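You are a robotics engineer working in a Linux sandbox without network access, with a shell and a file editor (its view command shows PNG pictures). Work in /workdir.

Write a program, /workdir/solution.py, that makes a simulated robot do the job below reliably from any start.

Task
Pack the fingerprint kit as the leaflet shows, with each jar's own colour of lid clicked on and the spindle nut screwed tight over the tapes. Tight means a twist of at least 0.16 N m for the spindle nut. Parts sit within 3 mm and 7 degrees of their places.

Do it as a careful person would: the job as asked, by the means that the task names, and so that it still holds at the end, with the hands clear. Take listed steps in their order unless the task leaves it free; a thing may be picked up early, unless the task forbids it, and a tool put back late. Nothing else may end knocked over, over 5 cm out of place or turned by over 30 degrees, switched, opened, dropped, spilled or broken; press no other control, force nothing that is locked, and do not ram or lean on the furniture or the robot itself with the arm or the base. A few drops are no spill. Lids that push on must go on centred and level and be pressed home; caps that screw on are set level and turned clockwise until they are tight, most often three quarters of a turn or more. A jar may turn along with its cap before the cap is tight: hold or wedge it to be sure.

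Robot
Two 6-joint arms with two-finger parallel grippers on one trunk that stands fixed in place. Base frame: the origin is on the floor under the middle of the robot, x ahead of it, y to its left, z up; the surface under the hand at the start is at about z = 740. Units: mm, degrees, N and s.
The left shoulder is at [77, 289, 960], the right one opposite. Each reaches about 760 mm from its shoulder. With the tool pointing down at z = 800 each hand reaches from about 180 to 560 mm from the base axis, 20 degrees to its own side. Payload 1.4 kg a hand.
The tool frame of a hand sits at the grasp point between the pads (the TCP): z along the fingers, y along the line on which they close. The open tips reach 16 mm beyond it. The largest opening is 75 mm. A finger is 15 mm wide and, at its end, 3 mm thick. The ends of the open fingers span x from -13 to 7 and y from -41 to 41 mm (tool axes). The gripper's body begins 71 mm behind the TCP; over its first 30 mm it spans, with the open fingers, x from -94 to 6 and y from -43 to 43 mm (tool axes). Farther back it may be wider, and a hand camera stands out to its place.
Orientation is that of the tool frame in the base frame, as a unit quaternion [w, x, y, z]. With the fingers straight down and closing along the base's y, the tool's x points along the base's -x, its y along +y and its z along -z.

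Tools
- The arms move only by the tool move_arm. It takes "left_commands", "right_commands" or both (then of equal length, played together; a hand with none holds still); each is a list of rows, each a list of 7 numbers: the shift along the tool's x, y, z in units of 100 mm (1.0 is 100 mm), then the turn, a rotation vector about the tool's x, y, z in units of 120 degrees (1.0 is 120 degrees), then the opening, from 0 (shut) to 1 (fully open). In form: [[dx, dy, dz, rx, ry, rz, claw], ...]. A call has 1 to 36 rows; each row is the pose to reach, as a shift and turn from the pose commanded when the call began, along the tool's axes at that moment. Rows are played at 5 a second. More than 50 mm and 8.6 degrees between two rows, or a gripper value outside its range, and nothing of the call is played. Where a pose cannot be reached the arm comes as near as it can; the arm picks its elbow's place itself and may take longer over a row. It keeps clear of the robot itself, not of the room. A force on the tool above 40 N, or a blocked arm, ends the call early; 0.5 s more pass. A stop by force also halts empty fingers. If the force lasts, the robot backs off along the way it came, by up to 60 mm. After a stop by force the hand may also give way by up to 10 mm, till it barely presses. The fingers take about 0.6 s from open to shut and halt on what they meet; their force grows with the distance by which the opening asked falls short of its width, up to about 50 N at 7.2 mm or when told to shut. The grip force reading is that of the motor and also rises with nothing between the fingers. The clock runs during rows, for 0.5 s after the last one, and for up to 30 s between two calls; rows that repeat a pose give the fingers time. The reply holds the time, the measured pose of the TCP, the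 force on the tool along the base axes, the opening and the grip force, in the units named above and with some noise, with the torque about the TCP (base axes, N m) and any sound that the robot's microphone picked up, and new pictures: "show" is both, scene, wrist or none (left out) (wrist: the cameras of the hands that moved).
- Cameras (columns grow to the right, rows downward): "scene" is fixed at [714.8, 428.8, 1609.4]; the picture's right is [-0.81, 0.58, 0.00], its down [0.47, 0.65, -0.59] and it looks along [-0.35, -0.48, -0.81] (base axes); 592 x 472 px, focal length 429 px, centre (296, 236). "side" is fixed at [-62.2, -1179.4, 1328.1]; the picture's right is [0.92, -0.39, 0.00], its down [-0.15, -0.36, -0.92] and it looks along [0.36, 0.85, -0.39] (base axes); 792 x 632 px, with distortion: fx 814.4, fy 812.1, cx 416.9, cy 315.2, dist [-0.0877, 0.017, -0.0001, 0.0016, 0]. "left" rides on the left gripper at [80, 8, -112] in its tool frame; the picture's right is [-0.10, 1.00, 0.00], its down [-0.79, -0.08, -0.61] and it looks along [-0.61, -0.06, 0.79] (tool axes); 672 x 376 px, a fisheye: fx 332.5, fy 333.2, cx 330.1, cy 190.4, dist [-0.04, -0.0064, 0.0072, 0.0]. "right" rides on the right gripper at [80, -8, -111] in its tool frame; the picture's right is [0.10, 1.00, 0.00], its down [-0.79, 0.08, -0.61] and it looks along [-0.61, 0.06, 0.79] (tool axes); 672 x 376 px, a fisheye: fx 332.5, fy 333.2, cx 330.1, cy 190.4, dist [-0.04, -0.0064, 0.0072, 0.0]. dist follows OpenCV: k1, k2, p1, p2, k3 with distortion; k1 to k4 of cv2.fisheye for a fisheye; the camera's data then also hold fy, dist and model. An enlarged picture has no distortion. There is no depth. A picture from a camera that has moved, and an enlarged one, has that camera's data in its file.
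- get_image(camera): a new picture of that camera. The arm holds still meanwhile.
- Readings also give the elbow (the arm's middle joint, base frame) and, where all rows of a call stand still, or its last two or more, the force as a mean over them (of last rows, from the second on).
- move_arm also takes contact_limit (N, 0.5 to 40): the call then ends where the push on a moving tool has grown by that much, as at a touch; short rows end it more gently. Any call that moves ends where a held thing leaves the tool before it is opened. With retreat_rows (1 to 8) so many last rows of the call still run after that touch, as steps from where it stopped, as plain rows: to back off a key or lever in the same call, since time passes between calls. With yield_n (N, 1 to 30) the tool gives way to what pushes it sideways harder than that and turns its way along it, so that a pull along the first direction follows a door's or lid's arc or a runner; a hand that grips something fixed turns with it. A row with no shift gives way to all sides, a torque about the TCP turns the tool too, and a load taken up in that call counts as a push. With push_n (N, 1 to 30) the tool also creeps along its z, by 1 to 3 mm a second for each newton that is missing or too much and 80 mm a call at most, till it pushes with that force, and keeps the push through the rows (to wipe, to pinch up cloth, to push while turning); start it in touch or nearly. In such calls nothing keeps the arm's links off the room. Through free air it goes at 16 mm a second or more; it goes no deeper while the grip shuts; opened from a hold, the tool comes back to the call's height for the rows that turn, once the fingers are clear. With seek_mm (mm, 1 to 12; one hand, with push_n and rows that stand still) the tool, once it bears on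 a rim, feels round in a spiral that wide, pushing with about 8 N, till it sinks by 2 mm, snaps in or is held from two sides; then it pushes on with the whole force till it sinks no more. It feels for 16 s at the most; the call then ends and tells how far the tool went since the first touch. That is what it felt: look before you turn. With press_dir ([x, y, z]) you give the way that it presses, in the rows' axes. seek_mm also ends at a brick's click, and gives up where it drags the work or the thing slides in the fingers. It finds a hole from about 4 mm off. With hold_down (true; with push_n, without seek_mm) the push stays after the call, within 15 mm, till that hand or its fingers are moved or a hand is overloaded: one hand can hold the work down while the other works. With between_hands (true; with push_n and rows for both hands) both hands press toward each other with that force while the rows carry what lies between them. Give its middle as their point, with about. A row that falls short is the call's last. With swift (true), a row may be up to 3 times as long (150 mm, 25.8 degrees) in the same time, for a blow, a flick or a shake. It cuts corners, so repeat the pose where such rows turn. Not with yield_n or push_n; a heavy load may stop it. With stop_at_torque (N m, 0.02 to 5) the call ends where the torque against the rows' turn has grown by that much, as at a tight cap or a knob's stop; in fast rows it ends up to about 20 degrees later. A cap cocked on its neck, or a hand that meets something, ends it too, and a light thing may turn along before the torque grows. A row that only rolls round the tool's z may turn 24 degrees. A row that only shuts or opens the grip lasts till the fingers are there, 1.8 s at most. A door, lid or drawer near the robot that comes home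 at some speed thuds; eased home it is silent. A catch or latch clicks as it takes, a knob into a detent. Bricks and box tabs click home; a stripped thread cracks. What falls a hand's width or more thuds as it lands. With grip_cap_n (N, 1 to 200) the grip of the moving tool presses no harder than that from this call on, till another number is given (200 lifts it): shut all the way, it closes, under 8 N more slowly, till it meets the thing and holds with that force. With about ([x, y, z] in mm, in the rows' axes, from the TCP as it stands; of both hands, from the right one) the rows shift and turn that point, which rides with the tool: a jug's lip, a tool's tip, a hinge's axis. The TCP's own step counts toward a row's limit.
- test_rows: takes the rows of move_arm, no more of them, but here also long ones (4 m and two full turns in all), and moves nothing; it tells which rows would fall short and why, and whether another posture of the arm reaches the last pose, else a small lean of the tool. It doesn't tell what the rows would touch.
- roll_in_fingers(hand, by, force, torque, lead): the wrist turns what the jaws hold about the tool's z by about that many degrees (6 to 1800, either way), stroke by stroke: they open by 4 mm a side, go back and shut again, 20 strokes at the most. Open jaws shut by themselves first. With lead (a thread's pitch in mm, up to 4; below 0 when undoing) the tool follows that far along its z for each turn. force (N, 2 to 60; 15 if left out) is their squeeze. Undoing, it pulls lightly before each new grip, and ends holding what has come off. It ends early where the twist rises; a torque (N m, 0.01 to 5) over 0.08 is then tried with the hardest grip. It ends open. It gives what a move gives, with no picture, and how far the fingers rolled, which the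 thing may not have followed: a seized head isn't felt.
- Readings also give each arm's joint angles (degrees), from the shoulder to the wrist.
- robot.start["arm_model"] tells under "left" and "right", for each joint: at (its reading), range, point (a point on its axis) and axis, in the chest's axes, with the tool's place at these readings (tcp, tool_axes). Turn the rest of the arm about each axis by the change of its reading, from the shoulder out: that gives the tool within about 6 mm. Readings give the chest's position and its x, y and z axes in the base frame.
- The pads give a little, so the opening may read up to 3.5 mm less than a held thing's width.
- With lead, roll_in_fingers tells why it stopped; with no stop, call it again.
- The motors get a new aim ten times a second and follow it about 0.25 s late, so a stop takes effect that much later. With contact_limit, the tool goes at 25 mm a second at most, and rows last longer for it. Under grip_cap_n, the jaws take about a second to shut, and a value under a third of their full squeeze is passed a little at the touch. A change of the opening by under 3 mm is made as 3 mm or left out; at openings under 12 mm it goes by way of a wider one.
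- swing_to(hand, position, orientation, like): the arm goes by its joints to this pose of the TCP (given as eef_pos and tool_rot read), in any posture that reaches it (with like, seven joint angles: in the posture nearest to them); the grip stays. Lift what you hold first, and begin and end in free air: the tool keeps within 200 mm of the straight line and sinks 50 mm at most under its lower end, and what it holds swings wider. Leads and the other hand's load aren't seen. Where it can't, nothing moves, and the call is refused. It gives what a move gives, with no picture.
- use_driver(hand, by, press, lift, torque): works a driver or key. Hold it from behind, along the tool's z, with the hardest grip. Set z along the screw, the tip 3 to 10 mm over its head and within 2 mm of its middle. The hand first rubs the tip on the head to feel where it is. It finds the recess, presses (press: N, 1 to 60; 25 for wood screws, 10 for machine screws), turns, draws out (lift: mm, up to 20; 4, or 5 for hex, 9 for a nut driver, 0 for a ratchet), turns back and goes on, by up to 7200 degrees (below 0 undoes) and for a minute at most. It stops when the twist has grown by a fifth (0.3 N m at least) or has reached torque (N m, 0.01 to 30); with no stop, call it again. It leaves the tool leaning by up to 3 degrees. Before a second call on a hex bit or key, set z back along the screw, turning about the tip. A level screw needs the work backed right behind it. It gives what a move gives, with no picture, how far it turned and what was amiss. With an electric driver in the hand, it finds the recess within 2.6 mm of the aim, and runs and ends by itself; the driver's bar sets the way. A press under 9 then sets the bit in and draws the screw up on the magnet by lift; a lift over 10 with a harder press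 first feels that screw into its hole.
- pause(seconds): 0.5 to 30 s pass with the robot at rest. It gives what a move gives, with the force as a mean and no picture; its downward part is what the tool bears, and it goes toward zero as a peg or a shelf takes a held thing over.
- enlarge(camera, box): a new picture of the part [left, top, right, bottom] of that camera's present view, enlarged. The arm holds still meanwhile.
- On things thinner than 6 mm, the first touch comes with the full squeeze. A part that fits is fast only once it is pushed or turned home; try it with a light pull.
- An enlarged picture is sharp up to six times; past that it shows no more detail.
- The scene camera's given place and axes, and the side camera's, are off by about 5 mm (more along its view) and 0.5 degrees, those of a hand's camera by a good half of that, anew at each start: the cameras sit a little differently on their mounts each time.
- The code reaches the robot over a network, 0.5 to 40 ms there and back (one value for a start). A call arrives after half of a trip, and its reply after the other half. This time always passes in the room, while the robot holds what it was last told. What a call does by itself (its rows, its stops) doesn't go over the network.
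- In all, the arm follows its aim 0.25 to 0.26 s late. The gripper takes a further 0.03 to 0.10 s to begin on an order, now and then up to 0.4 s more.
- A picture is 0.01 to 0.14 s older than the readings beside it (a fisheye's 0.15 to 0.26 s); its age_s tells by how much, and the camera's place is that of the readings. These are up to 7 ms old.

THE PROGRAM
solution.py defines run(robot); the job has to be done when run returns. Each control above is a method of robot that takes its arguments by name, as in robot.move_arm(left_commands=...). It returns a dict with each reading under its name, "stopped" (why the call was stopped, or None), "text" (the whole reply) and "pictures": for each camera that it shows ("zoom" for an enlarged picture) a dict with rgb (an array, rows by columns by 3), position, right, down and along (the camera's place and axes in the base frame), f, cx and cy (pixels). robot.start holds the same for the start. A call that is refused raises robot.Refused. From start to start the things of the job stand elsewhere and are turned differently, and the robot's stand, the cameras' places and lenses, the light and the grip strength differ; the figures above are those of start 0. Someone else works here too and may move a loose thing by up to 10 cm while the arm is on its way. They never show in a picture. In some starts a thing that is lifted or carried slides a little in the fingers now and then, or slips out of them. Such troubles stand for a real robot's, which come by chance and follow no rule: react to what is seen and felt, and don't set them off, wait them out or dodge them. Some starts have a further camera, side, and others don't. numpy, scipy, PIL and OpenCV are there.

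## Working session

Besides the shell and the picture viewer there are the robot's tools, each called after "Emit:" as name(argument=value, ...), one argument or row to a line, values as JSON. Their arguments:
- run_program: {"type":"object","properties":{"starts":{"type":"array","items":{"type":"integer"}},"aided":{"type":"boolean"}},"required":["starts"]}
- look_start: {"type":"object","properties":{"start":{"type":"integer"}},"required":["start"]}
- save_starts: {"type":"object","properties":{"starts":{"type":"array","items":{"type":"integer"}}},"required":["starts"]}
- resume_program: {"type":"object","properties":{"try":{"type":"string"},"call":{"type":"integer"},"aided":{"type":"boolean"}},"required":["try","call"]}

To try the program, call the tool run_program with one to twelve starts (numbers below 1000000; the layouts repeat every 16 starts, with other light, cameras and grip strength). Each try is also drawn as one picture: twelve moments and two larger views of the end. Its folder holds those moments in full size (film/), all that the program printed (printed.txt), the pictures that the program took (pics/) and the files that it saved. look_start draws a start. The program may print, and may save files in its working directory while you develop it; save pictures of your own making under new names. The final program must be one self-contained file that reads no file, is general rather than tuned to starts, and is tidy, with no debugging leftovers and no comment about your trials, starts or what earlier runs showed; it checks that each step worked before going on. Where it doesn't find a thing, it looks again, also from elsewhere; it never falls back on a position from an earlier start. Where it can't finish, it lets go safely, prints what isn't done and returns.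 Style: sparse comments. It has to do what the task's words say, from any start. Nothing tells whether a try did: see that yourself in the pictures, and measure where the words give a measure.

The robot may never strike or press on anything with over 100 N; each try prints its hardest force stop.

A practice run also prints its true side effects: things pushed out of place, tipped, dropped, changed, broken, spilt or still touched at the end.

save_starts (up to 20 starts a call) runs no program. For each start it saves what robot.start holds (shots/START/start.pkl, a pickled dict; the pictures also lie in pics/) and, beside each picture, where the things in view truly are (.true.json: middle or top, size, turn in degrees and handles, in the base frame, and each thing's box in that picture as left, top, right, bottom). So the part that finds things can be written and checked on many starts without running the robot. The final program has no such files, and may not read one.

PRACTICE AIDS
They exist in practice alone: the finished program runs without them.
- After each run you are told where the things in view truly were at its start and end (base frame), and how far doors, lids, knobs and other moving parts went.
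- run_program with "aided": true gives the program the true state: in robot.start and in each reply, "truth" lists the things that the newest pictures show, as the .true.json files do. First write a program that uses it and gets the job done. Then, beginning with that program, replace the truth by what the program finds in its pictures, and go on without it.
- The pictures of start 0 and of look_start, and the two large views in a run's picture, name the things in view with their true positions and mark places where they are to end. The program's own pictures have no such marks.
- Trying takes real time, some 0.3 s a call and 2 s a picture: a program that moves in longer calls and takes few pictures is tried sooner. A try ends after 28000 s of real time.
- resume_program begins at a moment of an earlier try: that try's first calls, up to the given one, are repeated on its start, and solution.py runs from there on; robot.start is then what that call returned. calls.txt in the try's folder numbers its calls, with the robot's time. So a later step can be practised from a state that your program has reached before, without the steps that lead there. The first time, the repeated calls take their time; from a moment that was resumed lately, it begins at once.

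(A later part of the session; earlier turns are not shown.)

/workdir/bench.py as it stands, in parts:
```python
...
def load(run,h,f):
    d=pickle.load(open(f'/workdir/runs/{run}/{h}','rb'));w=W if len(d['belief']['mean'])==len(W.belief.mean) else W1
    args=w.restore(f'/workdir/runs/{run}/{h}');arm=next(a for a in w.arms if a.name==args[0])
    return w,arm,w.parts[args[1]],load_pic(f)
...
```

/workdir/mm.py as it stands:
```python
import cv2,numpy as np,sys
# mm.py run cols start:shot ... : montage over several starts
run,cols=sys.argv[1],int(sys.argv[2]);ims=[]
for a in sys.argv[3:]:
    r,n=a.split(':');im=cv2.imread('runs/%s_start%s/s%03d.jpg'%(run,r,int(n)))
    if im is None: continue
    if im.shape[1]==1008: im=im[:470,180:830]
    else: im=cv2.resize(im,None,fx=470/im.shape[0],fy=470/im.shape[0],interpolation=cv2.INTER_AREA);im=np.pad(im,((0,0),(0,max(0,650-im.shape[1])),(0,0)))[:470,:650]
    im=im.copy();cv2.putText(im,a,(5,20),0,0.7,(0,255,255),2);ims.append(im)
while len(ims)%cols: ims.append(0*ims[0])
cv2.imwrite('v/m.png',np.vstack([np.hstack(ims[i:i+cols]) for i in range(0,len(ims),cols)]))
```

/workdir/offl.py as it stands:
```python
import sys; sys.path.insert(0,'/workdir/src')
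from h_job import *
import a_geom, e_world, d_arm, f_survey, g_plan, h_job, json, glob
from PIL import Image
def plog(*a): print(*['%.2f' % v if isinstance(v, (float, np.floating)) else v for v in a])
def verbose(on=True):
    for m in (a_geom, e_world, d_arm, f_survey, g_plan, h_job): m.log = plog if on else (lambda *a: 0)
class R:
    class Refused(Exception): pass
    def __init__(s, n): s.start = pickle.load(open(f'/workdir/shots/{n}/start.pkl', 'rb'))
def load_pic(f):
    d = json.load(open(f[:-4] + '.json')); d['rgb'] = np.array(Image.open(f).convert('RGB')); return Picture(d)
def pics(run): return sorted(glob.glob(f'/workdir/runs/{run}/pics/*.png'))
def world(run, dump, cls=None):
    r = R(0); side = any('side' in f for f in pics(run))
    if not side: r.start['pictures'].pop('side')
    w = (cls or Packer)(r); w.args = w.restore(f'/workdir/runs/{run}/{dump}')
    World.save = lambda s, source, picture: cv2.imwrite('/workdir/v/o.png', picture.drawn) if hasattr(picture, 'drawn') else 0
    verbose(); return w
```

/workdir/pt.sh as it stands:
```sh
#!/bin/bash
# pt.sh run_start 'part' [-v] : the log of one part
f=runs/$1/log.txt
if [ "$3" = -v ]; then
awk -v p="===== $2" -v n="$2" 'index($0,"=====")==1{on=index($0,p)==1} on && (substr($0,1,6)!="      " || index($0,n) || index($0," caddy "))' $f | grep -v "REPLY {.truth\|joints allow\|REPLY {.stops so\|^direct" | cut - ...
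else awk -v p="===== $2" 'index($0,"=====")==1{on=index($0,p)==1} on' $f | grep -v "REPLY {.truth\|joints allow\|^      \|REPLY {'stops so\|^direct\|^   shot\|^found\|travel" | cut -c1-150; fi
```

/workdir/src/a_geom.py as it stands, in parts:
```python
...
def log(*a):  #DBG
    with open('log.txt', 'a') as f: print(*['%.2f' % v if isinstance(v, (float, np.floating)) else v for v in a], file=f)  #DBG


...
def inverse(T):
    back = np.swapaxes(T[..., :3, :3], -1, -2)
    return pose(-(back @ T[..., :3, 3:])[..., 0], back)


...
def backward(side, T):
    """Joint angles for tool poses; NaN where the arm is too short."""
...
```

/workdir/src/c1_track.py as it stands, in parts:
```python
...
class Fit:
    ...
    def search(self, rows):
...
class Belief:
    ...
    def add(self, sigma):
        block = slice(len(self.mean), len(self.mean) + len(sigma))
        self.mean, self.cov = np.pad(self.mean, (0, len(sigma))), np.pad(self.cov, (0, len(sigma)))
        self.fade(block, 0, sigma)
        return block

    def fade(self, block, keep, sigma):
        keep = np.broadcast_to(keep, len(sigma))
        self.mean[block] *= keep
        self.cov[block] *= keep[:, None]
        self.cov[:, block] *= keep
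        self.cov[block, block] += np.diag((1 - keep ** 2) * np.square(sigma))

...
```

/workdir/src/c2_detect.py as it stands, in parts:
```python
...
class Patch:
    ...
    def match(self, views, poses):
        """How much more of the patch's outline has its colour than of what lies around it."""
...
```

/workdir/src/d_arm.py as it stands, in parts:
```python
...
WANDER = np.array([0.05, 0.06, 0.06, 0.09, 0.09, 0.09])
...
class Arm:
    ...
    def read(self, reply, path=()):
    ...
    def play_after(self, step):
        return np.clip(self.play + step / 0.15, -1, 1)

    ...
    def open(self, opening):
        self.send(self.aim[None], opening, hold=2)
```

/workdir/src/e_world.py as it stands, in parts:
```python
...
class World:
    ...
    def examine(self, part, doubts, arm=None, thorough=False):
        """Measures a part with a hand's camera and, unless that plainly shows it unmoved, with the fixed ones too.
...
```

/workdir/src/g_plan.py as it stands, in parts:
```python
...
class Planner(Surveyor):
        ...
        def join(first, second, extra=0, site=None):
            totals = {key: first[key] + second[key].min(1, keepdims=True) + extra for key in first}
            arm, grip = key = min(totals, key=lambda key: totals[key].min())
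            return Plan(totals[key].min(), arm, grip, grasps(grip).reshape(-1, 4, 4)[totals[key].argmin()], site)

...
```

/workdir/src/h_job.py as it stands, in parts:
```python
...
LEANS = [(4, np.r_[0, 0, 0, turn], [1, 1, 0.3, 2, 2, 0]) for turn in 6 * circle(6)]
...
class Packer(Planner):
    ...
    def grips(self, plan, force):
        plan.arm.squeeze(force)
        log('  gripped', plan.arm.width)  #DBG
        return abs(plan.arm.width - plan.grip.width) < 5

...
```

```bash
cd /workdir && ./pt.sh 052_start161 'black cards' | head -120; ./pt.sh 052_start165 'white cards' | head -60
```

```text
===== black cards 84.15
plan black cards 20.21 right Grip(width=16, tips=42, heading=90) pitch 31.25 heading 4.39 site None q [-0.77 58.38 59.54 31.73 88.85 -3.23]
    lower [ 0.36  0.8  -0.73] dq [ 0.37  0.65  3.87 -4.54  0.    0.  ] err [-0.04 -0.08 -0.02  0.15  0.04 -0.14]
    lower [ 0.27  1.45 17.23] dq [-0.4   1.99  3.9  -5.93  0.    0.  ] err [ 0.12  1.99  0.24 -1.45  0.89 -0.04]
    lower [ 4.02  2.46 17.77] dq [ 0.07  1.68  1.37 -1.86  0.98  0.  ] err [ 0.06  1.7   0.65 -0.86  0.94  0.05]
    lower [ 4.99  1.99 17.83] dq [ 0.01  1.67  1.32 -1.59  0.75  0.  ] err [ 0.04  1.71  0.55 -0.48  0.72  0.02]
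    lower [ 9.41  2.12 18.3 ] dq [ 0.1   1.87  0.86 -0.91  0.71  0.  ] err [ 0.    1.54  0.59  0.67  0.71 -0.04]
    lower [ 9.6   1.74 18.24] dq [0.02 1.61 1.02 0.25 0.61 0.  ] err [0.03 1.43 0.83 0.65 0.63 0.  ]
FAILURE black cards the hand does not get to its place 
gone []
plan black cards 26.65 right Grip(width=16, tips=42, heading=90) pitch 30.00 heading 4.23 site None q [-0.54 59.38 57.37 33.82 88.95 -3.17]
    DOUBT black cards right share [0.18] [0.68] merit -16.38 -6.78 [13.92 -8.11  0.65 -0.05 -1.07  1.15]
    DOUBT black cards right+scene+side share [0.16 0.25 0.1 ] [0.68 0.17 0.51] merit -37.76 -20.90 [13.91 -8.11  0.65 -0.05 -1.06  1.15]
    lower [1.3  0.07 1.3 ] dq [ 0.85  3.27 -1.62 -1.77 -1.04  0.  ] err [-0.02 -0.04  0.21  0.04  0.09  0.24]
    DOUBT black cards right share [0.2] [0.64] merit -25.79 -0.40 [ 3.83  2.18 -0.09 -0.05 -0.4   0.71]
    DOUBT black cards right+scene+side share [0.2  0.16 0.57] [0.64 0.24 0.08] merit -30.35 -22.85 [ 3.83  2.18 -0.09 -0.05 -0.4   0.71]
    lower [1.01 0.28 1.56] dq [ 0.17  0.98  6.2  -7.12  0.    0.  ] err [-0.03  0.06  0.1  -0.18  0.05  0.17]
  off [-1.62  0.18 -0.86  0.24 -0.2  -0.49]
  gripped 15.50
  in hand [-0.09  2.66 -1.17  0.56 -0.15  0.6 ] 15.50
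  bring 1 5.11 95.62 [ 42.9   40.95  88.91  29.2   64.45 -45.65]
  align [-4.08  2.15 49.75] 0.59 +- [0.08 0.58 0.26 0.51 0.1  0.12] force [ 0.  -0.3  1.6] cams 1
  watched [-4.1   2.14 49.75] 0.59
    lower [-0.56 -0.93 -0.36] dq [ 0.18  0.87  2.16 -2.78 -0.95 -0.81] err [ 0.    0.03 -0.09 -0.08 -0.09 -0.03]
    DOUBT black cards right share [0.62] [0.84] merit 12.76 19.25 [-0.72  0.85  0.29  0.38  0.97  0.49]
    DOUBT black cards right+scene+side share [0.62 0.83 0.42] [0.83 0.76 0.08] merit -2.36 0.57 [-0.76  3.32  1.1   0.64  0.7   0.55]
  align [-0.46  4.27 35.7 ] 1.04 +- [0.09 0.62 0.31 0.67 0.13 0.14] force [-0.9 -1.8  2. ] cams 3
    lower [-0.11 -0.56 -0.36] dq [-0.01  1.29  0.62 -2.24 -0.82  0.97] err [ 0.02  0.07 -0.21  0.12 -0.06  0.19]
  crept 7 24.64 [ 0.79 -1.24 23.7 ] force 5.50
  RIM
    DOUBT black cards right+scene+side share [0.71 0.83 0.12] [0.8  0.86 0.46] merit 13.59 27.36 [ 0.56 -5.34 -1.97 -4.16 -0.59 -0.52]
  align [ 2.02 -4.93 41.8 ] 4.41 +- [0.09 0.61 0.31 0.79 0.11 0.14] force [ 1.   1.3 -3.5] cams 3
    lower [-1.29 -1.17  0.12] dq [ 1.55  2.19 -2.95  2.87  4.2   0.  ] err [ 0.13 -0.02  0.03 -0.33  0.23  0.03]
  align [ 1.14  1.51 35.64] 0.71 +- [0.07 0.46 0.24 0.59 0.09 0.11] force [-5.5 -4.4 -0.8] cams 1
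    lower [ 0.43 -0.25  0.33] dq [ 0.07  0.67  1.56 -2.78  0.    0.  ] err [-0.1  -0.15  0.4  -0.36 -0.34 -0.01]
  crept 7 25.33 [-0.54  0.13 24.14] force 4.60
  RIM
    DOUBT black cards right+scene+side share [0.8  0.76 0.35] [0.82 1.   0.96] merit 17.25 52.95 [ 0.41 -4.96 -2.04 -0.78  0.04 -0.05]
  align [ 2.39 -2.51 43.49] 3.01 +- [0.05 0.14 0.1  0.24 0.09 0.08] force [ 0.9  0.3 -3.3] cams 3
    lower [-0.18 -0.4  -1.08] dq [-1.79 -1.    4.56 -5.26 -2.73 -1.53] err [ 0.02 -0.11 -0.09  0.09 -0.03  0.12]
    DOUBT black cards right share [0.78] [0.81] merit 18.34 18.42 [ 0.09  0.45  0.39  0.37  0.03 -0.32]
  align [-1.01 -0.63 34.18] 0.47 +- [0.05 0.12 0.1  0.19 0.07 0.07] force [ 5.5  6.1 -1. ] cams 3
    lower [-0.34 -0.07  0.02] dq [ 0.09  0.59  1.56 -2.41  0.    0.  ] err [-0.17  0.11 -0.2   0.13 -0.1  -0.03]
  crept 7 25.02 [-0.55 -0.7   8.66] force 2.30
  crept 3 8.66 [-0.47 -0.73  2.42] force 1.70
  seated black cards [-0.5  -0.17  0.03] 0.32 caddy [482.33  31.02 774.14]
===== black cards 173.66
  seated black cards [-0.46 -0.31 -0.15] 0.17 caddy [482.35  30.85 774.14]
===== white cards 78.61
plan white cards 27.57 right Grip(width=16, tips=42, heading=90) pitch 50.00 heading 7.23 site None q [ -8.38  28.38 127.57 -26.32  77.95 -10.93]
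    DOUBT white cards right share [0.88] [0.89] merit 12.58 18.86 [-0.77  0.79 -0.01  0.09  0.15 -0.09]
    DOUBT white cards right+scene+side share [0.89 0.   1.  ] [0.89 0.   1.  ] merit 41.25 47.19 [-0.63  0.92 -0.02  0.09  0.15 -0.08]
    lower [1.14 1.1  0.34] dq [ 0.01  2.66  1.56 -4.31  0.    0.  ] err [-0.13 -0.11  0.07  0.27  0.01 -0.02]
    lower [0.84 0.71 0.15] dq [-0.23  5.82  1.76 -7.26  0.    0.  ] err [-0.05 -0.11  0.13  0.11  0.14  0.  ]
  off [-0.69  0.57  0.61 -0.13 -0.11 -0.15]
  gripped 15.50
  in hand [ 0.55  2.42 -0.81  0.15 -0.61 -0.08] 15.50
FAILURE white cards its place is out of reach 
FAILURE white cards its place is out of reach 
  bring 1 13.62 7.12 [ -7.94  28.46 127.04 -25.85  78.77 -11.14]
plan white cards 33.99 right Grip(width=56, tips=44, heading=0) pitch -5.00 heading -82.98 site [ 370. -150.] q [-11.92  55.04  64.25  61.45  85.39  7
    lower [1.38 0.02 1.02] dq [ 0.19  0.55  2.83 -4.07  0.    0.  ] err [ 0.01 -0.01  0.23  0.03  0.09 -0.25]
    lower [ 1.25 -0.   -0.16] dq [ 0.05  2.07  3.9  -5.54  0.    0.  ] err [-0.07  0.04 -0.1   0.43 -0.01 -0.12]
  off [-0.09  1.2   0.15 -0.21 -0.41  0.17]
  gripped 55.50
  in hand [ 0.15  0.2   2.27  0.26 -0.03  0.03] 55.50
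  bring 1 1.91 -0.03 [22.06 38.7  96.6  48.45 87.48 21.24]
    DOUBT caddy right share [0.82] [0.86] merit 2.46 18.62 [-1.78 -1.37  0.51 -0.04 -0.1  -0.38]
plan white cards 21.71 left Grip(width=16, tips=42, heading=90) pitch 35.00 heading -90.20 site None q [ 50.67  53.41  71.89  28.49  68.67 -34.43]
    lower [-0.44 -0.68 -1.08] dq [-0.47  1.38  2.17 -3.29  0.    0.  ] err [-0.12 -0.16  0.03  0.07 -0.02  0.38]
    lower [-0.53 -0.34 -0.26] dq [ 0.05  2.56  3.09 -5.7   0.    0.  ] err [-0.16  0.03 -0.18  0.22 -0.02 -0.07]
  off [-0.14 -0.55  0.41 -0.16  0.05  0.21]
  gripped 15.50
    DOUBT white cards left share [0.72] [1.] merit 10.68 19.88 [ -0.65  -0.68 -22.37  -0.4    0.4    0.77]
    DOUBT white cards left+scene+side share [0.72 0.46 0.38] [1. 0. 1.] merit 11.37 46.18 [ -0.65  -0.68 -22.37  -0.4    0.4    0.77]
  in hand [ -0.6   -1.03 -19.69  -0.02   0.43   0.58] 15.20
  bring 1 5.65 -90.95 [ 50.2   52.5   68.56  33.31  67.65 -35.08]
    DOUBT caddy left share [0.97] [0.99] merit 16.04 24.95 [-1.44  0.91 -0.55 -0.04 -0.06 -0.12]
plan white cards 21.79 left Grip(width=16, tips=42, heading=90) pitch 35.00 heading -90.59 site None q [ 50.72  52.78  73.12  27.48  68.59 -34.71]
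    lower [-0.03 -0.74 -0.85] dq [ 0.03  1.33  2.77 -3.95  0.    0.  ] err [-0.03 -0.07 -0.13  0.4   0.04 -0.19]
    DOUBT white cards left share [0.87] [0.97] merit 19.39 23.12 [ 0.26  0.73 -0.12 -0.05 -0.05  0.55]
    lower [ 0.71  0.04 -0.51] dq [-0.02  2.86  2.32 -4.73  0.    0.  ] err [ 0.12 -0.01 -0.17  0.35 -0.03  0.06]
  off [ 0.35  0.68  0.4  -0.14 -0.1   0.19]
  gripped 15.50
  in hand [ 0.1   0.32  1.15 -0.01 -0.18  0.07] 15.50
  bring 1 5.92 -0.27 [ 26.11  59.89  57.57  32.78 105.22  21.58]
    DOUBT white cards left share [0.83] [0.85] merit 14.95 15.59 [-0.03 -0.58  0.59 -0.25 -0.01 -0.02]
  align [-1.12  2.84 47.16] 0.86 +- [0.05 0.04 0.06 0.08 0.08 0.13] force [-10.4   4.6  -1.7] cams 3
    lower [-1.57  0.16 -1.14] dq [ 0.28  0.32  2.57 -3.51  0.92  0.  ] err [ 0.05 -0.33  0.58 -0.76  0.25  0.04]
    DOUBT caddy left share [0.91] [0.91] merit 15.49 20.34 [-1.01  0.66 -0.13  0.06  0.06 -0.22]
  align [ 1.41  1.22 33.94] 0.62 +- [0.09 0.29 0.14 0.27 0.08 0.14] force [-1.2  1.1  1. ] cams 1
    lower [-1.75  1.89 -1.91] dq [ 0.12  0.18  1.94 -2.66  0.    0.  ] err [ 0.11 -0.16  0.07 -0.48 -0.06 -0.05]
    lower [-2.08  1.33 -1.9 ] dq [ 0.08  0.32  1.43 -2.08  0.    0.  ] err [ 0.02 -0.07 -0.11 -0.33 -0.02  0.03]
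    lower [-0.78  0.59 -1.04] dq [ 0.09  0.37  1.35 -2.02  0.    0.  ] err [ 0.01 -0.09  0.02 -0.16 -0.04 -0.02]
  crept 7 23.96 [0.45 0.76 3.47] force 1.60
  seated white cards [ 0.98 -0.47 -0.15] 0.22 caddy [553.8    2.96 774.05]
===== white cards 152.05
  seated white cards [0.63 0.7  0.16] 0.06 caddy [554.26   2.81 774.08]
```

```bash
cd /workdir && ./pt.sh 052_start161 'black cards' -v | head -50; grep -n "found.*cards\|found ink\|gone" runs/052_start161/log.txt; python3 - <<'P'
import glob,re
n=0
for f in sorted(glob.glob('runs/05[012]_start*/log.txt'))+sorted(glob.glob('runs/049_start*/log.txt')):
    cur=''
    for l in open(f):
        if l.startswith('====='): cur=l[6:-6]
        m=re.match(r'\s+lower \[([^\]]*)\]',l)
        if m:
            v=[float(x) for x in m[1].split()];n+=1
            if v[2]>4: print(f[5:17],cur,v)
print(n)
P
```

```text
===== black cards 84.15
plan black cards 20.21 right Grip(width=16, tips=42, heading=90) pitch 31.25 heading 4.39 site None q [-0.77 58.38 59.54 31.73 88.85 -3.23]
  travel right [ 628.64 -302.57  860.93] via 0.00 860.93 800.00 1.57 [0.99 0.95 1.  ]
      right caddy NO share 0.98 n 56 of 57 sur 1.76 [ 1.65 -0.33 -0.4  -0.01 -0.2   0.11]
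      right black cards ok share 0.63 n 44 of 70 sur 1.40 [-0.11 -0.02 -0.12 -0.05  0.2  -0.25]
   shot 119 t 487.60
    lower [ 0.36  0.8  -0.73] dq [ 0.37  0.65  3.87 -4.54  0.    0.  ] err [-0.04 -0.08 -0.02  0.15  0.04 -0.14]
      right caddy NO share 0.94 n 50 of 53 sur 1.71 [-0.95  0.23 -0.19  0.03  0.06 -0.11]
      right black cards ok share 0.52 n 39 of 75 sur 0.52 [-0.11  0.01  0.01 -0.01  0.07 -0.04]
   shot 120 t 489.50
    lower [ 0.27  1.45 17.23] dq [-0.4   1.99  3.9  -5.93  0.    0.  ] err [ 0.12  1.99  0.24 -1.45  0.89 -0.04]
    lower [ 4.02  2.46 17.77] dq [ 0.07  1.68  1.37 -1.86  0.98  0.  ] err [ 0.06  1.7   0.65 -0.86  0.94  0.05]
    lower [ 4.99  1.99 17.83] dq [ 0.01  1.67  1.32 -1.59  0.75  0.  ] err [ 0.04  1.71  0.55 -0.48  0.72  0.02]
    lower [ 9.41  2.12 18.3 ] dq [ 0.1   1.87  0.86 -0.91  0.71  0.  ] err [ 0.    1.54  0.59  0.67  0.71 -0.04]
    lower [ 9.6   1.74 18.24] dq [0.02 1.61 1.02 0.25 0.61 0.  ] err [0.03 1.43 0.83 0.65 0.63 0.  ]
FAILURE black cards the hand does not get to its place 
  travel right [ 203.45 -403.81 1048.49] via 0.00 884.25 800.00 2.16 [1. 1. 1.]
      scene caddy ok share 0.86 n 486 of 565 sur 0.05 [-0.  0.  0.  0. -0. -0.]
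      scene caddy ok share 0.86 n 486 of 565 sur 0.05 [-0.  0.  0.  0. -0. -0.]
   shot 121 t 516.10
      side caddy ok share 0.86 n 505 of 590 sur 0.07 [ 0.  0.  0. -0.  0. -0.]
   shot 122 t 516.10
      scene caddy ok share 0.92 n 518 of 565 sur 0.08 [ 0.    0.01  0.01 -0.   -0.    0.  ]
   shot 123 t 516.10
      scene caddy ok share 0.89 n 504 of 565 sur 0.08 [-0.  0.  0. -0. -0.  0.]
   shot 124 t 516.10
      side caddy ok share 0.90 n 533 of 590 sur 0.20 [-0. -0. -0.  0. -0.  0.]
   shot 125 t 516.10
      side caddy ok share 0.90 n 529 of 590 sur 0.25 [ 0.  0.  0. -0. -0.  0.]
   shot 126 t 516.10
      left caddy ok share 0.78 n 141 of 189 sur 1.42 [-0.32  0.68  0.9   0.05  0.13 -0.09]
   shot 127 t 521.70
      left caddy ok share 0.83 n 311 of 375 sur 1.02 [-0.25 -0.61  0.07 -0.03  0.01  0.09]
   shot 128 t 524.60
      left caddy ok share 0.81 n 312 of 386 sur 1.33 [ 0.99  0.06 -0.52 -0.02 -0.12 -0.05]
      left black cards NO share 0.22 n 4 of 18 sur 0.68 [ 0.09 -0.18 -0.03 -0.04 -0.05  0.01]
   shot 129 t 527.70
      left caddy ok share 0.90 n 344 of 380 sur 1.42 [ 0.71 -0.48 -0.33 -0.11 -0.08 -0.07]
      left black cards NO share 0.19 n 10 of 53 sur 0.40 [ 0.03 -0.09  0.02  0.    0.01  0.01]
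   shot 130 t 531.90
      left caddy ok share 0.91 n 259 of 286 sur 0.82 [-0.64 -0.05 -0.   -0.01  0.08  0.02]
   shot 131 t 538.50
      left caddy ok share 0.83 n 410 of 500 sur 0.79 [ 0.05  0.34  0.02  0.05 -0.01 -0.02]
      left black cards NO share 0.29 n 20 of 70 sur 0.64 [-0.09  0.17  0.12  0.04  0.02 -0.03]
   shot 132 t 542.20
      left caddy NO share 0.46 n 42 of 96 sur 1.41 [ 1.21 -0.32 -0.73 -0.07 -0.1  -0.08]
   shot 133 t 546.50
      left caddy ok share 0.80 n 299 of 378 sur 0.65 [-0.16 -0.43 -0.41 -0.06  0.02  0.  ]
      left black cards NO share 0.29 n 20 of 69 sur 1.71 [ 0.03  0.11 -0.49  0.02 -0.02  0.04]
   shot 134 t 550.70
97:gone ['black jar', 'white jar', 'red jar', 'black lid', 'white lid', 'red lid', 'white cards', 'black cards', 'ink box', 'lower tape', 'upper tape', 'spindle nut', 'torch', 'loupe', 'outer brush', 'inner brush', 'wand']
104:found ink box 0.75 [ 628.67 -193.17] 95.50 next [0. 0.]
113:found white cards 0.54 [ 630.83 -240.83] 87.50 next [0.   0.33]
114:found black cards 0.67 [ 635.17 -290.67] 95.50 next [0. 0.]
561:gone ['red jar']
1192:gone []
2074:gone ['loupe']
050_start121 outer brush 1 [4.77, 0.55, 4.14]
050_start141 spindle nut  [3.27, -1.48, 4.94]
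050_start141 spindle nut  [4.84, -2.7, 4.05]
050_start150 black lid  [2.21, 2.8, 4.88]
052_start161 black cards  [0.27, 1.45, 17.23]
052_start161 black cards  [4.02, 2.46, 17.77]
052_start161 black cards  [4.99, 1.99, 17.83]
052_start161 black cards  [9.41, 2.12, 18.3]
052_start161 black cards  [9.6, 1.74, 18.24]
052_start164 ink box  [0.52, 1.08, 5.06]
049_start150 black lid  [-2.87, 1.36, 5.01]
049_start150 black lid  [-0.66, 0.02, 5.21]
049_start150 black lid  [-2.63, 0.71, 4.29]
049_start150 black lid  [-3.16, 0.78, 4.39]
049_start150 black lid  [-1.89, 1.5, 4.39]
3174
```

```bash
cd /workdir && grep -n "black cards" runs/052_start161/log.txt | head -60 | cut -c1-140; python3 mm.py 052 2 161:119 161:120; python3 - <<'P'
import json
d=json.load(open('/workdir/shots/1/pics/000_scene.true.json')) if __import__('os').path.exists('/workdir/shots/1/pics/000_scene.true.json') else None
print(d if not d else [t for t in (d if isinstance(d,list) else d.get('things',d)) if 'card' in str(t) or 'ink' in str(t)])
P
```

```text
97:gone ['black jar', 'white jar', 'red jar', 'black lid', 'white lid', 'red lid', 'white cards', 'black cards', 'ink box', 'lower tape', 'u
114:found black cards 0.67 [ 635.17 -290.67] 95.50 next [0. 0.]
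123:      scene black cards ok share 0.93 n 69 of 111 sur 3.88 [-10.62   3.87  -0.17   1.4   -1.21  -0.24]
145:      side black cards NO share 0.49 n 35 of 74 sur 4.92 [ 1.08  0.18 -2.59  0.35  0.46  0.59]
180:      scene black cards ok share 0.85 n 63 of 74 sur 0.84 [-0.14 -0.1  -0.06 -0.09  0.05  0.16]
216:      side black cards NO share 0.65 n 49 of 74 sur 3.35 [-1.59  0.01  1.52 -0.11  0.74 -0.12]
370:      left black cards NO share 0.47 n 16 of 36 sur 6.49 [ 2.02 -0.81 -3.59 -0.19 -0.84 -0.14]
386:      left black cards NO share 0.50 n 8 of 18 sur 0.59 [-0.03  0.04 -0.16 -0.01  0.04 -0.11]
403:      left black cards NO share 0.41 n 12 of 29 sur 1.12 [ 0.43  0.06 -0.53  0.04 -0.25 -0.04]
450:      right black cards ok share 0.61 n 20 of 32 sur 4.38 [-4.4   0.42  0.92  0.31  3.76  0.61]
468:      right black cards NO share 0.35 n 26 of 75 sur 0.83 [ 0.28  0.04 -0.17  0.08 -0.15  0.25]
507:      right black cards NO share 0.16 n 12 of 75 sur 2.23 [ 0.03  0.28 -0.74  0.22  0.24  0.15]
523:      right black cards ok share 0.52 n 39 of 75 sur 1.24 [-0.2  -0.07  0.11 -0.    0.26 -0.06]
537:      right black cards ok share 0.52 n 39 of 75 sur 0.85 [ 0.02 -0.09  0.15 -0.08 -0.09  0.1 ]
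550:      right black cards NO share 0.38 n 18 of 47 sur 1.16 [ 0.16 -0.06  0.25  0.09 -0.02  0.06]
572:      scene black cards ok share 0.89 n 67 of 75 sur 0.71 [ 0.02 -0.01  0.01  0.03  0.01 -0.07]
594:      side black cards NO share 0.53 n 40 of 75 sur 0.80 [-0.12 -0.    0.11 -0.02  0.05 -0.12]
629:      scene black cards ok share 0.80 n 60 of 75 sur 0.81 [-0.08 -0.13 -0.06 -0.15  0.06 -0.13]
666:      side black cards NO share 0.50 n 38 of 75 sur 2.93 [-0.49  0.07  0.37  0.05  0.25 -0.03]
916:      right black cards NO share 0.34 n 23 of 69 sur 1.07 [-0.    0.3  -0.45  0.05  0.04 -0.02]
923:      right black cards NO share 0.32 n 24 of 75 sur 1.15 [ 0.21 -0.31  0.1  -0.04 -0.01  0.07]
932:      right black cards NO share 0.37 n 28 of 75 sur 0.53 [-0.06  0.15 -0.04  0.01 -0.03 -0.04]
973:===== black cards 84.15
975:plan black cards 20.21 right Grip(width=16, tips=42, heading=90) pitch 31.25 heading 4.39 site None q [-0.77 58.38 59.54 31.73 88.85 -3.
980:      right black cards ok share 0.63 n 44 of 70 sur 1.40 [-0.11 -0.02 -0.12 -0.05  0.2  -0.25]
986:      right black cards ok share 0.52 n 39 of 75 sur 0.52 [-0.11  0.01  0.01 -0.01  0.07 -0.04]
993:FAILURE black cards the hand does not get to its place 
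1034:      left black cards NO share 0.22 n 4 of 18 sur 0.68 [ 0.09 -0.18 -0.03 -0.04 -0.05  0.01]
1046:      left black cards NO share 0.19 n 10 of 53 sur 0.40 [ 0.03 -0.09  0.02  0.    0.01  0.01]
1070:      left black cards NO share 0.29 n 20 of 70 sur 0.64 [-0.09  0.17  0.12  0.04  0.02 -0.03]
1090:      left black cards NO share 0.29 n 20 of 69 sur 1.71 [ 0.03  0.11 -0.49  0.02 -0.02  0.04]
1134:      right black cards NO share 0.45 n 34 of 75 sur 3.29 [-0.12  0.45 -0.84  0.12  0.01 -0.03]
1165:      right black cards NO share 0.42 n 47 of 75 sur 7.10 [-2.12  1.87  0.68  0.07  0.29 -0.46]
1173:      right black cards NO share 0.64 n 16 of 25 sur 1.72 [ 0.32  1.24 -1.24  0.26 -0.23  0.08]
1183:      right black cards ok share 0.57 n 43 of 75 sur 1.25 [ 0.1  -0.15  0.4  -0.06 -0.18  0.08]
1198:      scene black cards NO share 0.56 n 42 of 75 sur 1.21 [-0.07 -0.13 -0.09 -0.14  0.03 -0.08]
1217:      side black cards NO share 0.41 n 31 of 75 sur 0.45 [-0.01  0.   -0.01 -0.    0.    0.07]
1247:      scene black cards ok share 0.79 n 59 of 75 sur 2.23 [-0.14 -0.21 -0.11 -0.32  0.06 -0.16]
1280:      side black cards NO share 0.32 n 24 of 75 sur 1.40 [-0.09 -0.    0.09 -0.03 -0.02 -0.16]
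1291:plan black cards 26.65 right Grip(width=16, tips=42, heading=90) pitch 30.00 heading 4.23 site None q [-0.54 59.38 57.37 33.82 88.95 -3
1296:      right black cards NO share 0.18 n 13 of 72 sur 1.18 [-0.17  0.01  0.05 -0.02 -0.01 -0.08]
1297:    DOUBT black cards right share [0.18] [0.68] merit -16.38 -6.78 [13.92 -8.11  0.65 -0.05 -1.07  1.15]
1302:      right black cards NO share 0.16 n 12 of 72 sur 1.19 [-0.17  0.02  0.07 -0.02 -0.01 -0.08]
1303:      scene black cards NO share 0.25 n 15 of 59 sur 1.43 [ 0.01  0.16  0.05  0.22 -0.01  0.09]
1304:      side black cards NO share 0.10 n 5 of 48 sur 0.59 [-0.15  0.    0.01 -0.    0.12 -0.01]
1305:    DOUBT black cards right+scene+side share [0.16 0.25 0.1 ] [0.68 0.17 0.51] merit -37.76 -20.90 [13.91 -8.11  0.65 -0.05 -1.06  1.15
1313:      right black cards NO share 0.20 n 15 of 75 sur 4.63 [ 0.    1.18 -0.37  0.09 -0.14  0.27]
1314:    DOUBT black cards right share [0.2] [0.64] merit -25.79 -0.40 [ 3.83  2.18 -0.09 -0.05 -0.4   0.71]
1319:      right black cards NO share 0.20 n 15 of 75 sur 4.64 [ 0.    1.18 -0.37  0.09 -0.14  0.27]
1320:      scene black cards NO share 0.16 n 8 of 49 sur 0.65 [ 0.02 -0.27 -0.04 -0.02  0.02 -0.05]
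1321:      side black cards NO share 0.57 n 21 of 37 sur 2.33 [-0.38 -0.47 -0.06 -0.08  0.25  0.02]
1322:    DOUBT black cards right+scene+side share [0.2  0.16 0.57] [0.64 0.24 0.08] merit -30.35 -22.85 [ 3.83  2.18 -0.09 -0.05 -0.4   0.71
1332:      right black cards ok share 0.75 n 84 of 91 sur 2.20 [-0.09 -2.33 -0.04 -0.49 -0.14  0.61]
1340:      right black cards ok share 0.77 n 86 of 112 sur 1.43 [-0.08 -0.09 -0.11  0.11 -0.04 -0.17]
1349:      scene black cards NO share 0.50 n 15 of 30 sur 2.07 [-0.07  0.27  0.13  0.4  -0.04 -0.23]
1350:      side black cards NO share 0.52 n 33 of 65 sur 5.26 [ 0.31 -2.63 -1.2  -1.43 -0.11  0.07]
1358:      right black cards ok share 0.62 n 70 of 112 sur 2.11 [-0.21  0.12  0.03  0.01  0.15  0.06]
1359:    DOUBT black cards right share [0.62] [0.84] merit 12.76 19.25 [-0.72  0.85  0.29  0.38  0.97  0.49]
1366:      right black cards ok share 0.62 n 70 of 112 sur 2.11 [-0.21  0.11  0.03  0.01  0.15  0.06]
1367:      scene black cards ok share 0.83 n 20 of 25 sur 1.45 [ 0.01  0.23  0.13  0.31 -0.06 -0.13]
[{'name': 'card pack', 'centre': [633.0, -242.0, 781.0], 'size': [16.0, 56.0, 66.0], 'yaw': -86.0, 'tilt': 0, 'foot_top_z': [748.0, 814.0], 'box': [433, 328, 465, 365]}, {'name': 'card pack', 'centre': [636.0, -290.0, 781.0], 'size': [16.0, 56.0, 66.0], 'yaw': -86.0, 'tilt': 0, 'foot_top_z': [748.0, 814.0], 'box': [452, 346, 486, 384]}, {'name': 'ink box', 'centre': [630.0, -194.0, 781.0], 'size': [16.0, 56.0, 66.0], 'yaw': -86.0, 'tilt': 0, 'foot_top_z': [748.0, 814.0], 'box': [414, 310, 445, 347]}]
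```

View /workdir/v/m.png

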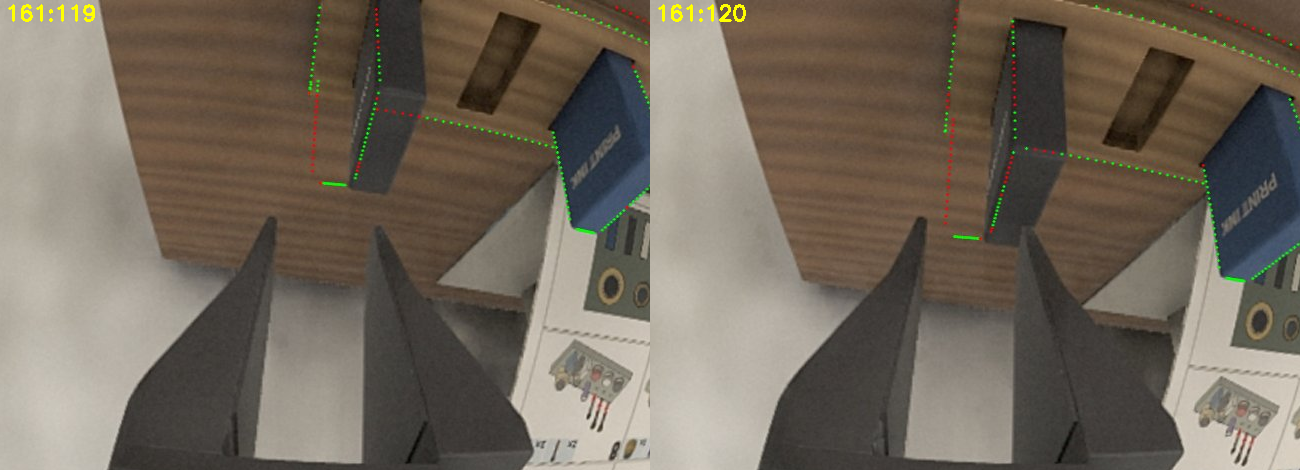

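```bash
cd /workdir && ls shots | head -30 | tr '\n' ' '; cat > t52.py <<'P'
import glob,re,json,numpy as np,collections
np.set_printoptions(suppress=True,precision=1,linewidth=200)
def truth(n):
    out={}
    for f in glob.glob(f'shots/{n}/pics/*.true.json'):
        d=json.load(open(f))
        for t in (d if isinstance(d,list) else d.get('things')): out[tuple(t['centre'])]=t['name']
    return out
E=collections.defaultdict(list);F=[]
for f in sorted(glob.glob('runs/05[012]_start*/log.txt')+glob.glob('runs/04[0139]_start*/log.txt')):
    n=int(f.split('start')[1].split('/')[0]);T=truth(n%16);P=np.array(list(T))
    L=open(f).read().split('\n');end=[i for i,l in enumerate(L) if l.startswith('plan')][0]
    for l in L[:end]:
        m=re.match(r'found (.*) ([\d.]+) \[([^\]]*)\]',l)
        if m:
            p=np.array(m[3].split(),float);d=np.linalg.norm(P[:,:2]-p,axis=1)
            if d.min()<25:
                E[m[1]].append(d.min())
                for k in L[:end]:
                    g=re.match(r'\s+(\w+) %s ok share ([\d.]+) n (\d+) of (\d+) sur ([\d.]+) \[([^\]]*)\]'%m[1],k)
                    if g and np.linalg.norm(np.array(g[6].split(),float)[:2])>5: F.append((f[5:17],m[1],round(d.min(),1),k.strip()[:110]))
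for k,v in E.items(): print(k,len(v),np.percentile(v,[50,90,97,100]))
for x in F: print(*x)
P
python3 t52.py
```

```text
0 1 10 1000 11 12 123456 13 14 15 16 17 18 19 2 20 21 22 23 24 25 26 27 28 29 3 30 31 4 5 red jar 58 [ 3.6  7.1  8.3 11.8]
ink box 58 [3.  5.6 7.1 9. ]
black lid 57 [ 3.3  6.5  8.1 12.9]
white lid 58 [3.1 5.6 7.6 9.1]
white jar 58 [ 4.2  7.   8.4 11.3]
lower tape 58 [3.6 6.7 8.7 9.6]
upper tape 58 [ 3.7  7.9  9.  10.8]
black jar 58 [ 3.7  6.8  8.4 12.7]
torch 58 [3.5 6.3 8.2 9.7]
loupe 58 [ 3.8  6.9  9.5 10.8]
outer brush 58 [ 3.2  6.1  7.7 10.3]
inner brush 58 [ 3.2  7.1  8.1 11.7]
wand 58 [ 3.4  6.1  7.5 11.2]
black cards 58 [ 2.7  6.2  7.3 11.2]
white cards 58 [3.  6.8 8.3 8.7]
spindle nut 1 [6.1 6.1 6.1 6.1]
040_start120 loupe 10.8 scene loupe ok share 0.60 n 84 of 141 sur 2.38 [-3.89 -6.27  0.08 -0.01  0.01  0.  ]
040_start121 black jar 3.3 scene black jar ok share 0.77 n 139 of 180 sur 1.39 [ 5.83 -3.76  0.01 -0.   -0.01 -0.16]
040_start121 outer brush 3.2 scene outer brush ok share 0.66 n 98 of 150 sur 3.20 [ 4.52  6.36  0.21 -1.18  1.54 -0.03]
040_start121 upper tape 5.4 scene upper tape ok share 0.75 n 117 of 155 sur 1.71 [-4.25 -3.3  -0.04  0.    0.01 -0.02]
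040_start122 black jar 12.7 scene black jar ok share 0.60 n 107 of 177 sur 1.12 [-4.98  1.21 -0.05  0.01  0.01  0.05]
040_start124 black jar 5.2 scene black jar ok share 0.66 n 117 of 177 sur 1.23 [ 3.35 -4.84 -0.07  0.    0.   -0.13]
041_start130 red jar 5.2 scene red jar ok share 0.75 n 134 of 178 sur 1.39 [ 2.37 -5.03 -0.04 -0.    0.   -0.09]
041_start130 black lid 3.9 scene black lid ok share 0.93 n 70 of 75 sur 1.34 [ 0.48  5.05  0.02 -0.   -0.    0.08]
041_start131 black lid 0.3 scene black lid ok share 0.88 n 65 of 74 sur 1.44 [ 4.76  1.6   0.01  0.    0.   -0.01]
041_start131 loupe 9.4 scene loupe ok share 0.73 n 103 of 141 sur 2.36 [ 2.62 -6.8  -0.04 -0.   -0.01  0.03]
041_start131 black cards 4.4 side black cards ok share 0.70 n 38 of 53 sur 3.02 [-5.33 -3.78 -0.09  1.81  1.12  1.56]
043_start136 black lid 7.8 scene black lid ok share 0.91 n 68 of 75 sur 1.61 [-3.85  3.92 -0.08 -0.01  0.02  0.01]
043_start136 black cards 4.1 scene black cards ok share 0.87 n 27 of 43 sur 4.87 [14.29 -2.05 -0.77  0.12  1.24 -0.12]
043_start138 white cards 5.7 scene white cards ok share 0.87 n 48 of 55 sur 2.46 [ 6.13 -2.45 -0.25 -1.13 -0.55 -2.32]
049_start146 upper tape 3.2 scene upper tape ok share 0.76 n 118 of 155 sur 1.66 [-3.41  3.86  0.04 -0.   -0.01  0.01]
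049_start146 white cards 2.5 scene white cards ok share 0.84 n 41 of 48 sur 2.14 [ 3.58 -3.77  0.23 -1.35 -0.02 -0.69]
049_start146 black cards 0.2 scene black cards ok share 0.76 n 38 of 54 sur 4.08 [-9.85 -0.04 -0.56  2.06 -1.11  2.42]
049_start147 upper tape 9.4 scene upper tape ok share 0.82 n 128 of 156 sur 2.05 [-6.56  0.63 -0.03  0.    0.   -0.04]
049_start148 loupe 4.7 scene loupe ok share 0.76 n 50 of 77 sur 1.76 [-5.47  1.31  0.    0.01 -0.   -0.05]
049_start149 white jar 3.6 scene white jar ok share 0.66 n 119 of 180 sur 1.28 [ 2.41 -4.59  0.3   0.02  0.01 -0.04]
049_start151 black jar 8.2 scene black jar ok share 0.78 n 138 of 177 sur 1.22 [ 1.71 -5.17 -0.04 -0.    0.   -0.08]
050_start121 black jar 1.3 scene black jar ok share 0.78 n 140 of 180 sur 1.07 [ 3.95 -3.59 -0.   -0.   -0.01 -0.12]
050_start121 white jar 5.4 scene white jar ok share 0.64 n 106 of 159 sur 1.27 [ 5.04 -2.33 -0.02  0.   -0.   -0.14]
050_start121 lower tape 4.3 scene lower tape ok share 0.75 n 116 of 155 sur 1.77 [-5.62  0.27 -0.04 -0.    0.01 -0.03]
050_start145 black cards 4.5 scene black cards ok share 1.00 n 55 of 55 sur 2.17 [ 5.43  4.01 -0.13 -0.35 -0.45 -0.58]
051_start152 black jar 4.6 scene black jar ok share 0.77 n 133 of 172 sur 0.97 [ 4.4  -2.57 -0.13 -0.01  0.01 -0.12]
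051_start152 upper tape 2.9 scene upper tape ok share 0.74 n 114 of 155 sur 1.77 [-5.04 -2.41 -0.03  0.01  0.   -0.02]
051_start153 inner brush 2.8 scene inner brush ok share 0.77 n 116 of 151 sur 2.82 [-6.97  2.36 -0.3  -0.99 -1.02  0.  ]
051_start158 black jar 6.6 scene black jar ok share 0.72 n 128 of 177 sur 1.28 [ 0.83 -5.39 -0.09  0.    0.01 -0.05]
052_start161 black lid 2.5 scene black lid ok share 0.78 n 58 of 64 sur 1.39 [-3.26  3.94  0.01  0.   -0.01  0.09]
052_start161 black cards 1.1 scene black cards ok share 0.93 n 69 of 111 sur 3.88 [-10.62   3.87  -0.17   1.4   -1.21  -0.24]
052_start162 upper tape 8.3 scene upper tape ok share 0.82 n 127 of 155 sur 2.04 [-6.04  1.97 -0.04 -0.    0.01 -0.02]
052_start163 loupe 8.1 side loupe ok share 0.85 n 119 of 138 sur 1.94 [ 2.03 -5.68 -0.01  0.   -0.01  0.03]
052_start164 white jar 4.6 scene white jar ok share 0.69 n 123 of 177 sur 1.17 [ 4.   -3.14  0.01 -0.    0.   -0.  ]
052_start165 black jar 0.6 scene black jar ok share 0.81 n 146 of 180 sur 1.14 [ 4.73 -2.4  -0.07 -0.   -0.01 -0.06]
052_start165 outer brush 3.0 scene outer brush ok share 0.70 n 97 of 140 sur 3.41 [ 8.23 -0.41 -0.23 -0.49  2.06  0.03]
052_start167 black jar 6.6 scene black jar ok share 0.75 n 135 of 181 sur 1.09 [ 4.55  2.08  0.02  0.   -0.    0.05]
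```

```bash
cd /workdir && cat t48.py | head -40; ls runs/052_start161/pics | sed -n '200,260p' | tr '\n' ' '; grep -c . runs/052_start161/calls.txt; sed -n '300,312p' runs/052_start161/calls.txt | cut -c1-150; cat runs/052_start161/pics/$(ls runs/052_start161/pics | grep right.json | sed -n 30p)
```

```text
# records every doubt's fit for the in-hand benchmark, so that scores can be tried offline (t49.py)
from bench import *
import h_job, multiprocessing as mp, c1_track
os.chdir('/workdir')
if not os.path.exists('v/in051.pkl'): pickle.dump(collect('051_*'),open('v/in051.pkl','wb'))
os.chdir('/tmp')
L=L+pickle.load(open('/workdir/v/in049.pkl','rb'))+pickle.load(open('/workdir/v/in051.pkl','rb'))
CASES={'none':[0]*6,'s4':[0,0,-4,0,0,0],'s7':[.5,0,-7,0,1,0],'s14':[-1,0,-14,0,-2,0],'p6':[0,0,0,0,6,0],'p-12':[0,0,0,0,-12,0],'p25':[0,0,0,0,25,0]}
def one(item):
    i,(run,h,f,name,k)=item
    w,arm,part,pic=load(run,h,f);b=w.belief;m,c=b.mean.copy(),b.cov.copy()
    if norm(m[part.block][3:])>5: return []
    ref=w.observe(arm,pic,[part])[part]
    if not ref.good or ref.surprise>3 or ref.share<0.5 or '144' in run and name=='black lid': return []
    R0=part.local(b.mean);out=[];kind=name.split()[-1].replace('box','cards')+('f' if part.kind.shape in(CARD,INK) and arm.width<30 else '')
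    blinds=w.robot_solids(arm)
    for j,case in enumerate(CASES):
        if (i+j)%(1 if kind in("cardsf",) else 3 if kind in("nut","wand") else 9) and case!="none": continue
        opts=[]
        for n,(cost,shift,sigma) in enumerate([(0,0,np.zeros(6))]+h_job.SLIPS):
            b.mean,b.cov=m.copy(),c.copy();b.mean[part.block]+=-np.array(CASES[case])+shift;b.loosen(part.block,sigma)
            fit,rel=w.fit(arm,pic,part,blinds)
            if fit.good: b.update(rel,fit.pose,fit.information,fit.pull)
            e=(inverse(R0)@part.local(b.mean))[:3,3]
            o=dict(n=n,cost=cost,good=fit.good,size=fit.size,sur=fit.surprise,e=e,hits=np.array(fit.hits,bool))
            if len(fit.hits):
                o['px'],o['nm']=[x.astype(np.float32) for x in image_edges(pic,fit.pose,fit.rows)]
                o['strength']=find_edges(pic,o['px'],o['nm'],fit.rows[:,2].any(1),2)[1].astype(np.float32)
                o['inner']=Solids([(fit.pose,part.shape.solids)])
                ray=lambda s:apply(fit.pose,fit.rows[:,0])
                P=apply(fit.pose,fit.rows[:,0]);side=unit(np.cross(P,fit.rows[:,1]@fit.pose[:3,:3].T))
                o['inner']=o['inner'].hide(np.zeros(3),3*(P+1.2*side))&o['inner'].hide(np.zeros(3),3*(P-1.2*side))
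            opts.append(o)
            if n==0 and case=='none' and fit.share>0.8 and i%4: break
        if len(opts)>1: out.append((case,kind,run,h,k,pitch_of(arm,part),opts))
    return out
items=[(i,x) for i,x in enumerate(L) if x[4]<3]
print(len(items),flush=True)
with mp.Pool(2) as p: rows=sum(p.map(one,items,20),[])
pickle.dump(rows,open('/workdir/v/t48.pkl','wb'));print(len(rows))
316_right.png 317_zoom.json 317_zoom.png 318_zoom.json 318_zoom.png 320_right.json 320_right.png 328_right.json 328_right.png 331_right.json 331_right.png 333_right.json 333_right.png 354_scene.json 354_scene.png 355_side.json 355_side.png 356_zoom.json 356_zoom.png 357_zoom.json 357_zoom.png 358_zoom.json 358_zoom.png 359_zoom.json 359_zoom.png 362_left.json 362_left.png 364_left.json 364_left.png 366_left.json 366_left.png 368_left.json 368_left.png 370_left.json 370_left.png 372_left.json 372_left.png 375_left.json 375_left.png 377_left.json 377_left.png 382_right.json 382_right.png 384_right.json 384_right.png 386_right.json 386_right.png 388_right.json 388_right.png 390_right.json 390_right.png 393_right.json 393_right.png 395_right.json 395_right.png 397_right.json 397_right.png 402_right.json 402_right.png 403_zoom.json 403_zoom.png 789
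300 496.5 s move_arm
301 497.2 s swing_to
302 498.9 s move_arm
303 500.1 s move_arm
304 500.8 s swing_to
305 502.6 s move_arm
306 503.9 s move_arm
307 504.7 s swing_to
308 506.4 s move_arm
309 507.2 s swing_to
310 507.9 s swing_to
311 509.2 s move_arm
312 511.6 s move_arm
{"position": [417.8, -97.1, 1059.2], "right": [0.9738, 0.227, -0.0044], "down": [0.1855, -0.7841, 0.5924], "along": [0.131, -0.5777, -0.8057], "f": 332.5, "cx": 330.1, "cy": 190.4, "fy": 333.2, "dist": [-0.04, -0.0064, 0.0072, 0.0], "model": "fisheye", "age_s": 0.18}
```

```bash
cd /workdir && cat > t53.py <<'P'
# replays the first hover look of each pick with other doubts
from offl import *
import re, multiprocessing as mp
def collect(pat):
    out=[]
    for d in sorted(glob.glob('/workdir/runs/'+pat)):
        L=open(d+'/log.txt').read().split('\n');calls=[l.split() for l in open(d+'/calls.txt') if l[0].isdigit()];n=0;cur=None;seen=set()
        for l in L:
            if l.startswith('====='):
                name=' '.join(l.split()[1:-1]);cur=[name,n,None] if name not in seen and n else None;seen.add(name)
            elif l.startswith('FAILURE'): cur=None
            elif l.startswith('plan') and cur: cur[2]=re.search('left|right',l)[0]
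            elif l.startswith('   shot'):
                n=int(l.split()[1]);t=float(l.split()[3])
                if cur and cur[2]:
                    c=[c for c in calls if c[3]=='get_image' and float(c[1])>=t-0.15 and os.path.exists(f'{d}/pics/{int(c[0]):03d}_{cur[2]}.png')]
                    out.append((d.split('/')[-1],cur[0],'d%03d.pkl'%cur[1],cur[2],f'{d}/pics/{int(c[0][0]):03d}_{cur[2]}.png'));cur=None
    return out
def one(item):
    run,name,dump,side,f=item
    w=world(run,dump);verbose(False);arm=w.arms[side=='right'];part=w.parts[name];pic=load_pic(f)
    q=backward(arm.side,pic.nominal@inverse(arm.eye));arm.play=arm.play_after(q-arm.q);arm.q=q;w.belief.fade(arm.wander,0,WANDER);arm.width=min(75,part.kind.grips[0].width+12)
    w.snap=lambda s:pic;w.zoom=lambda *a:None
    b=w.belief;m,c=b.mean.copy(),b.cov.copy();res=[]
    old=[(4,0,[5,5,0,0,0,0 if part.is_round else 5])]+LEANS*part.is_slim
    lean=1.0 if part.kind.foot else 0
    for doubts in (old,old+[(4,-m[part.block],[4,4,lean/3,lean,lean,0 if part.is_round else 4])],old+[(6,0,[10,10,lean/3,lean,lean,0 if part.is_round else 5])]):
        b.mean,b.cov=m.copy(),c.copy()
        fit=w.examine(part,doubts,arm)[0][0]
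        res.append((fit.share,fit.shifted,(inverse(arm.pose)@part.pose)[:3,3]))
    return item,res
if __name__=='__main__':
    items=collect(sys.argv[1]);os.chdir('/tmp');print(len(items),flush=True)
    with mp.Pool(2) as p:
        R=p.map(one,items,5)
    for item,res in R:
        d=[norm(r[2]-res[0][2]) for r in res]
        if max(d)>1.2 or res[0][0]<0.55: print(*item[:2],*['| %.2f %d %.1f'%(r[0],r[1],x) for r,x in zip(res,d)])
P
time python3 t53.py '05[12]_start*'
```

```text
Traceback (most recent call last):
  File "/workdir/t53.py", line 33, in <module>
    items=collect(sys.argv[1]);os.chdir('/tmp');print(len(items),flush=True)
  File "/workdir/t53.py", line 17, in collect
    out.append((d.split('/')[-1],cur[0],'d%03d.pkl'%cur[1],cur[2],f'{d}/pics/{int(c[0][0]):03d}_{cur[2]}.png'));cur=None
                                                                                  ~^^^
IndexError: list index out of range

real	0m0.417s
user	0m0.526s
sys	0m0.048s
```

```bash
cd /workdir && sed -n '292,300p' runs/052_start161/calls.txt; ls runs/052_start161/pics | grep png | sed -n '118,126p'; head -3 runs/052_start161/calls.txt; grep -c get_image runs/052_start161/calls.txt
```

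```text
292 487.6 s move_arm
293 487.6 s get_image
294 489.5 s move_arm
295 489.6 s get_image
296 491.7 s move_arm
297 492.8 s move_arm
298 493.6 s swing_to
299 495.3 s move_arm
300 496.5 s move_arm
372_left.png
375_left.png
377_left.png
382_right.png
384_right.png
386_right.png
388_right.png
390_right.png
393_right.png
1 0.8 s swing_to
2 1.6 s swing_to
3 2.3 s swing_to
195
```

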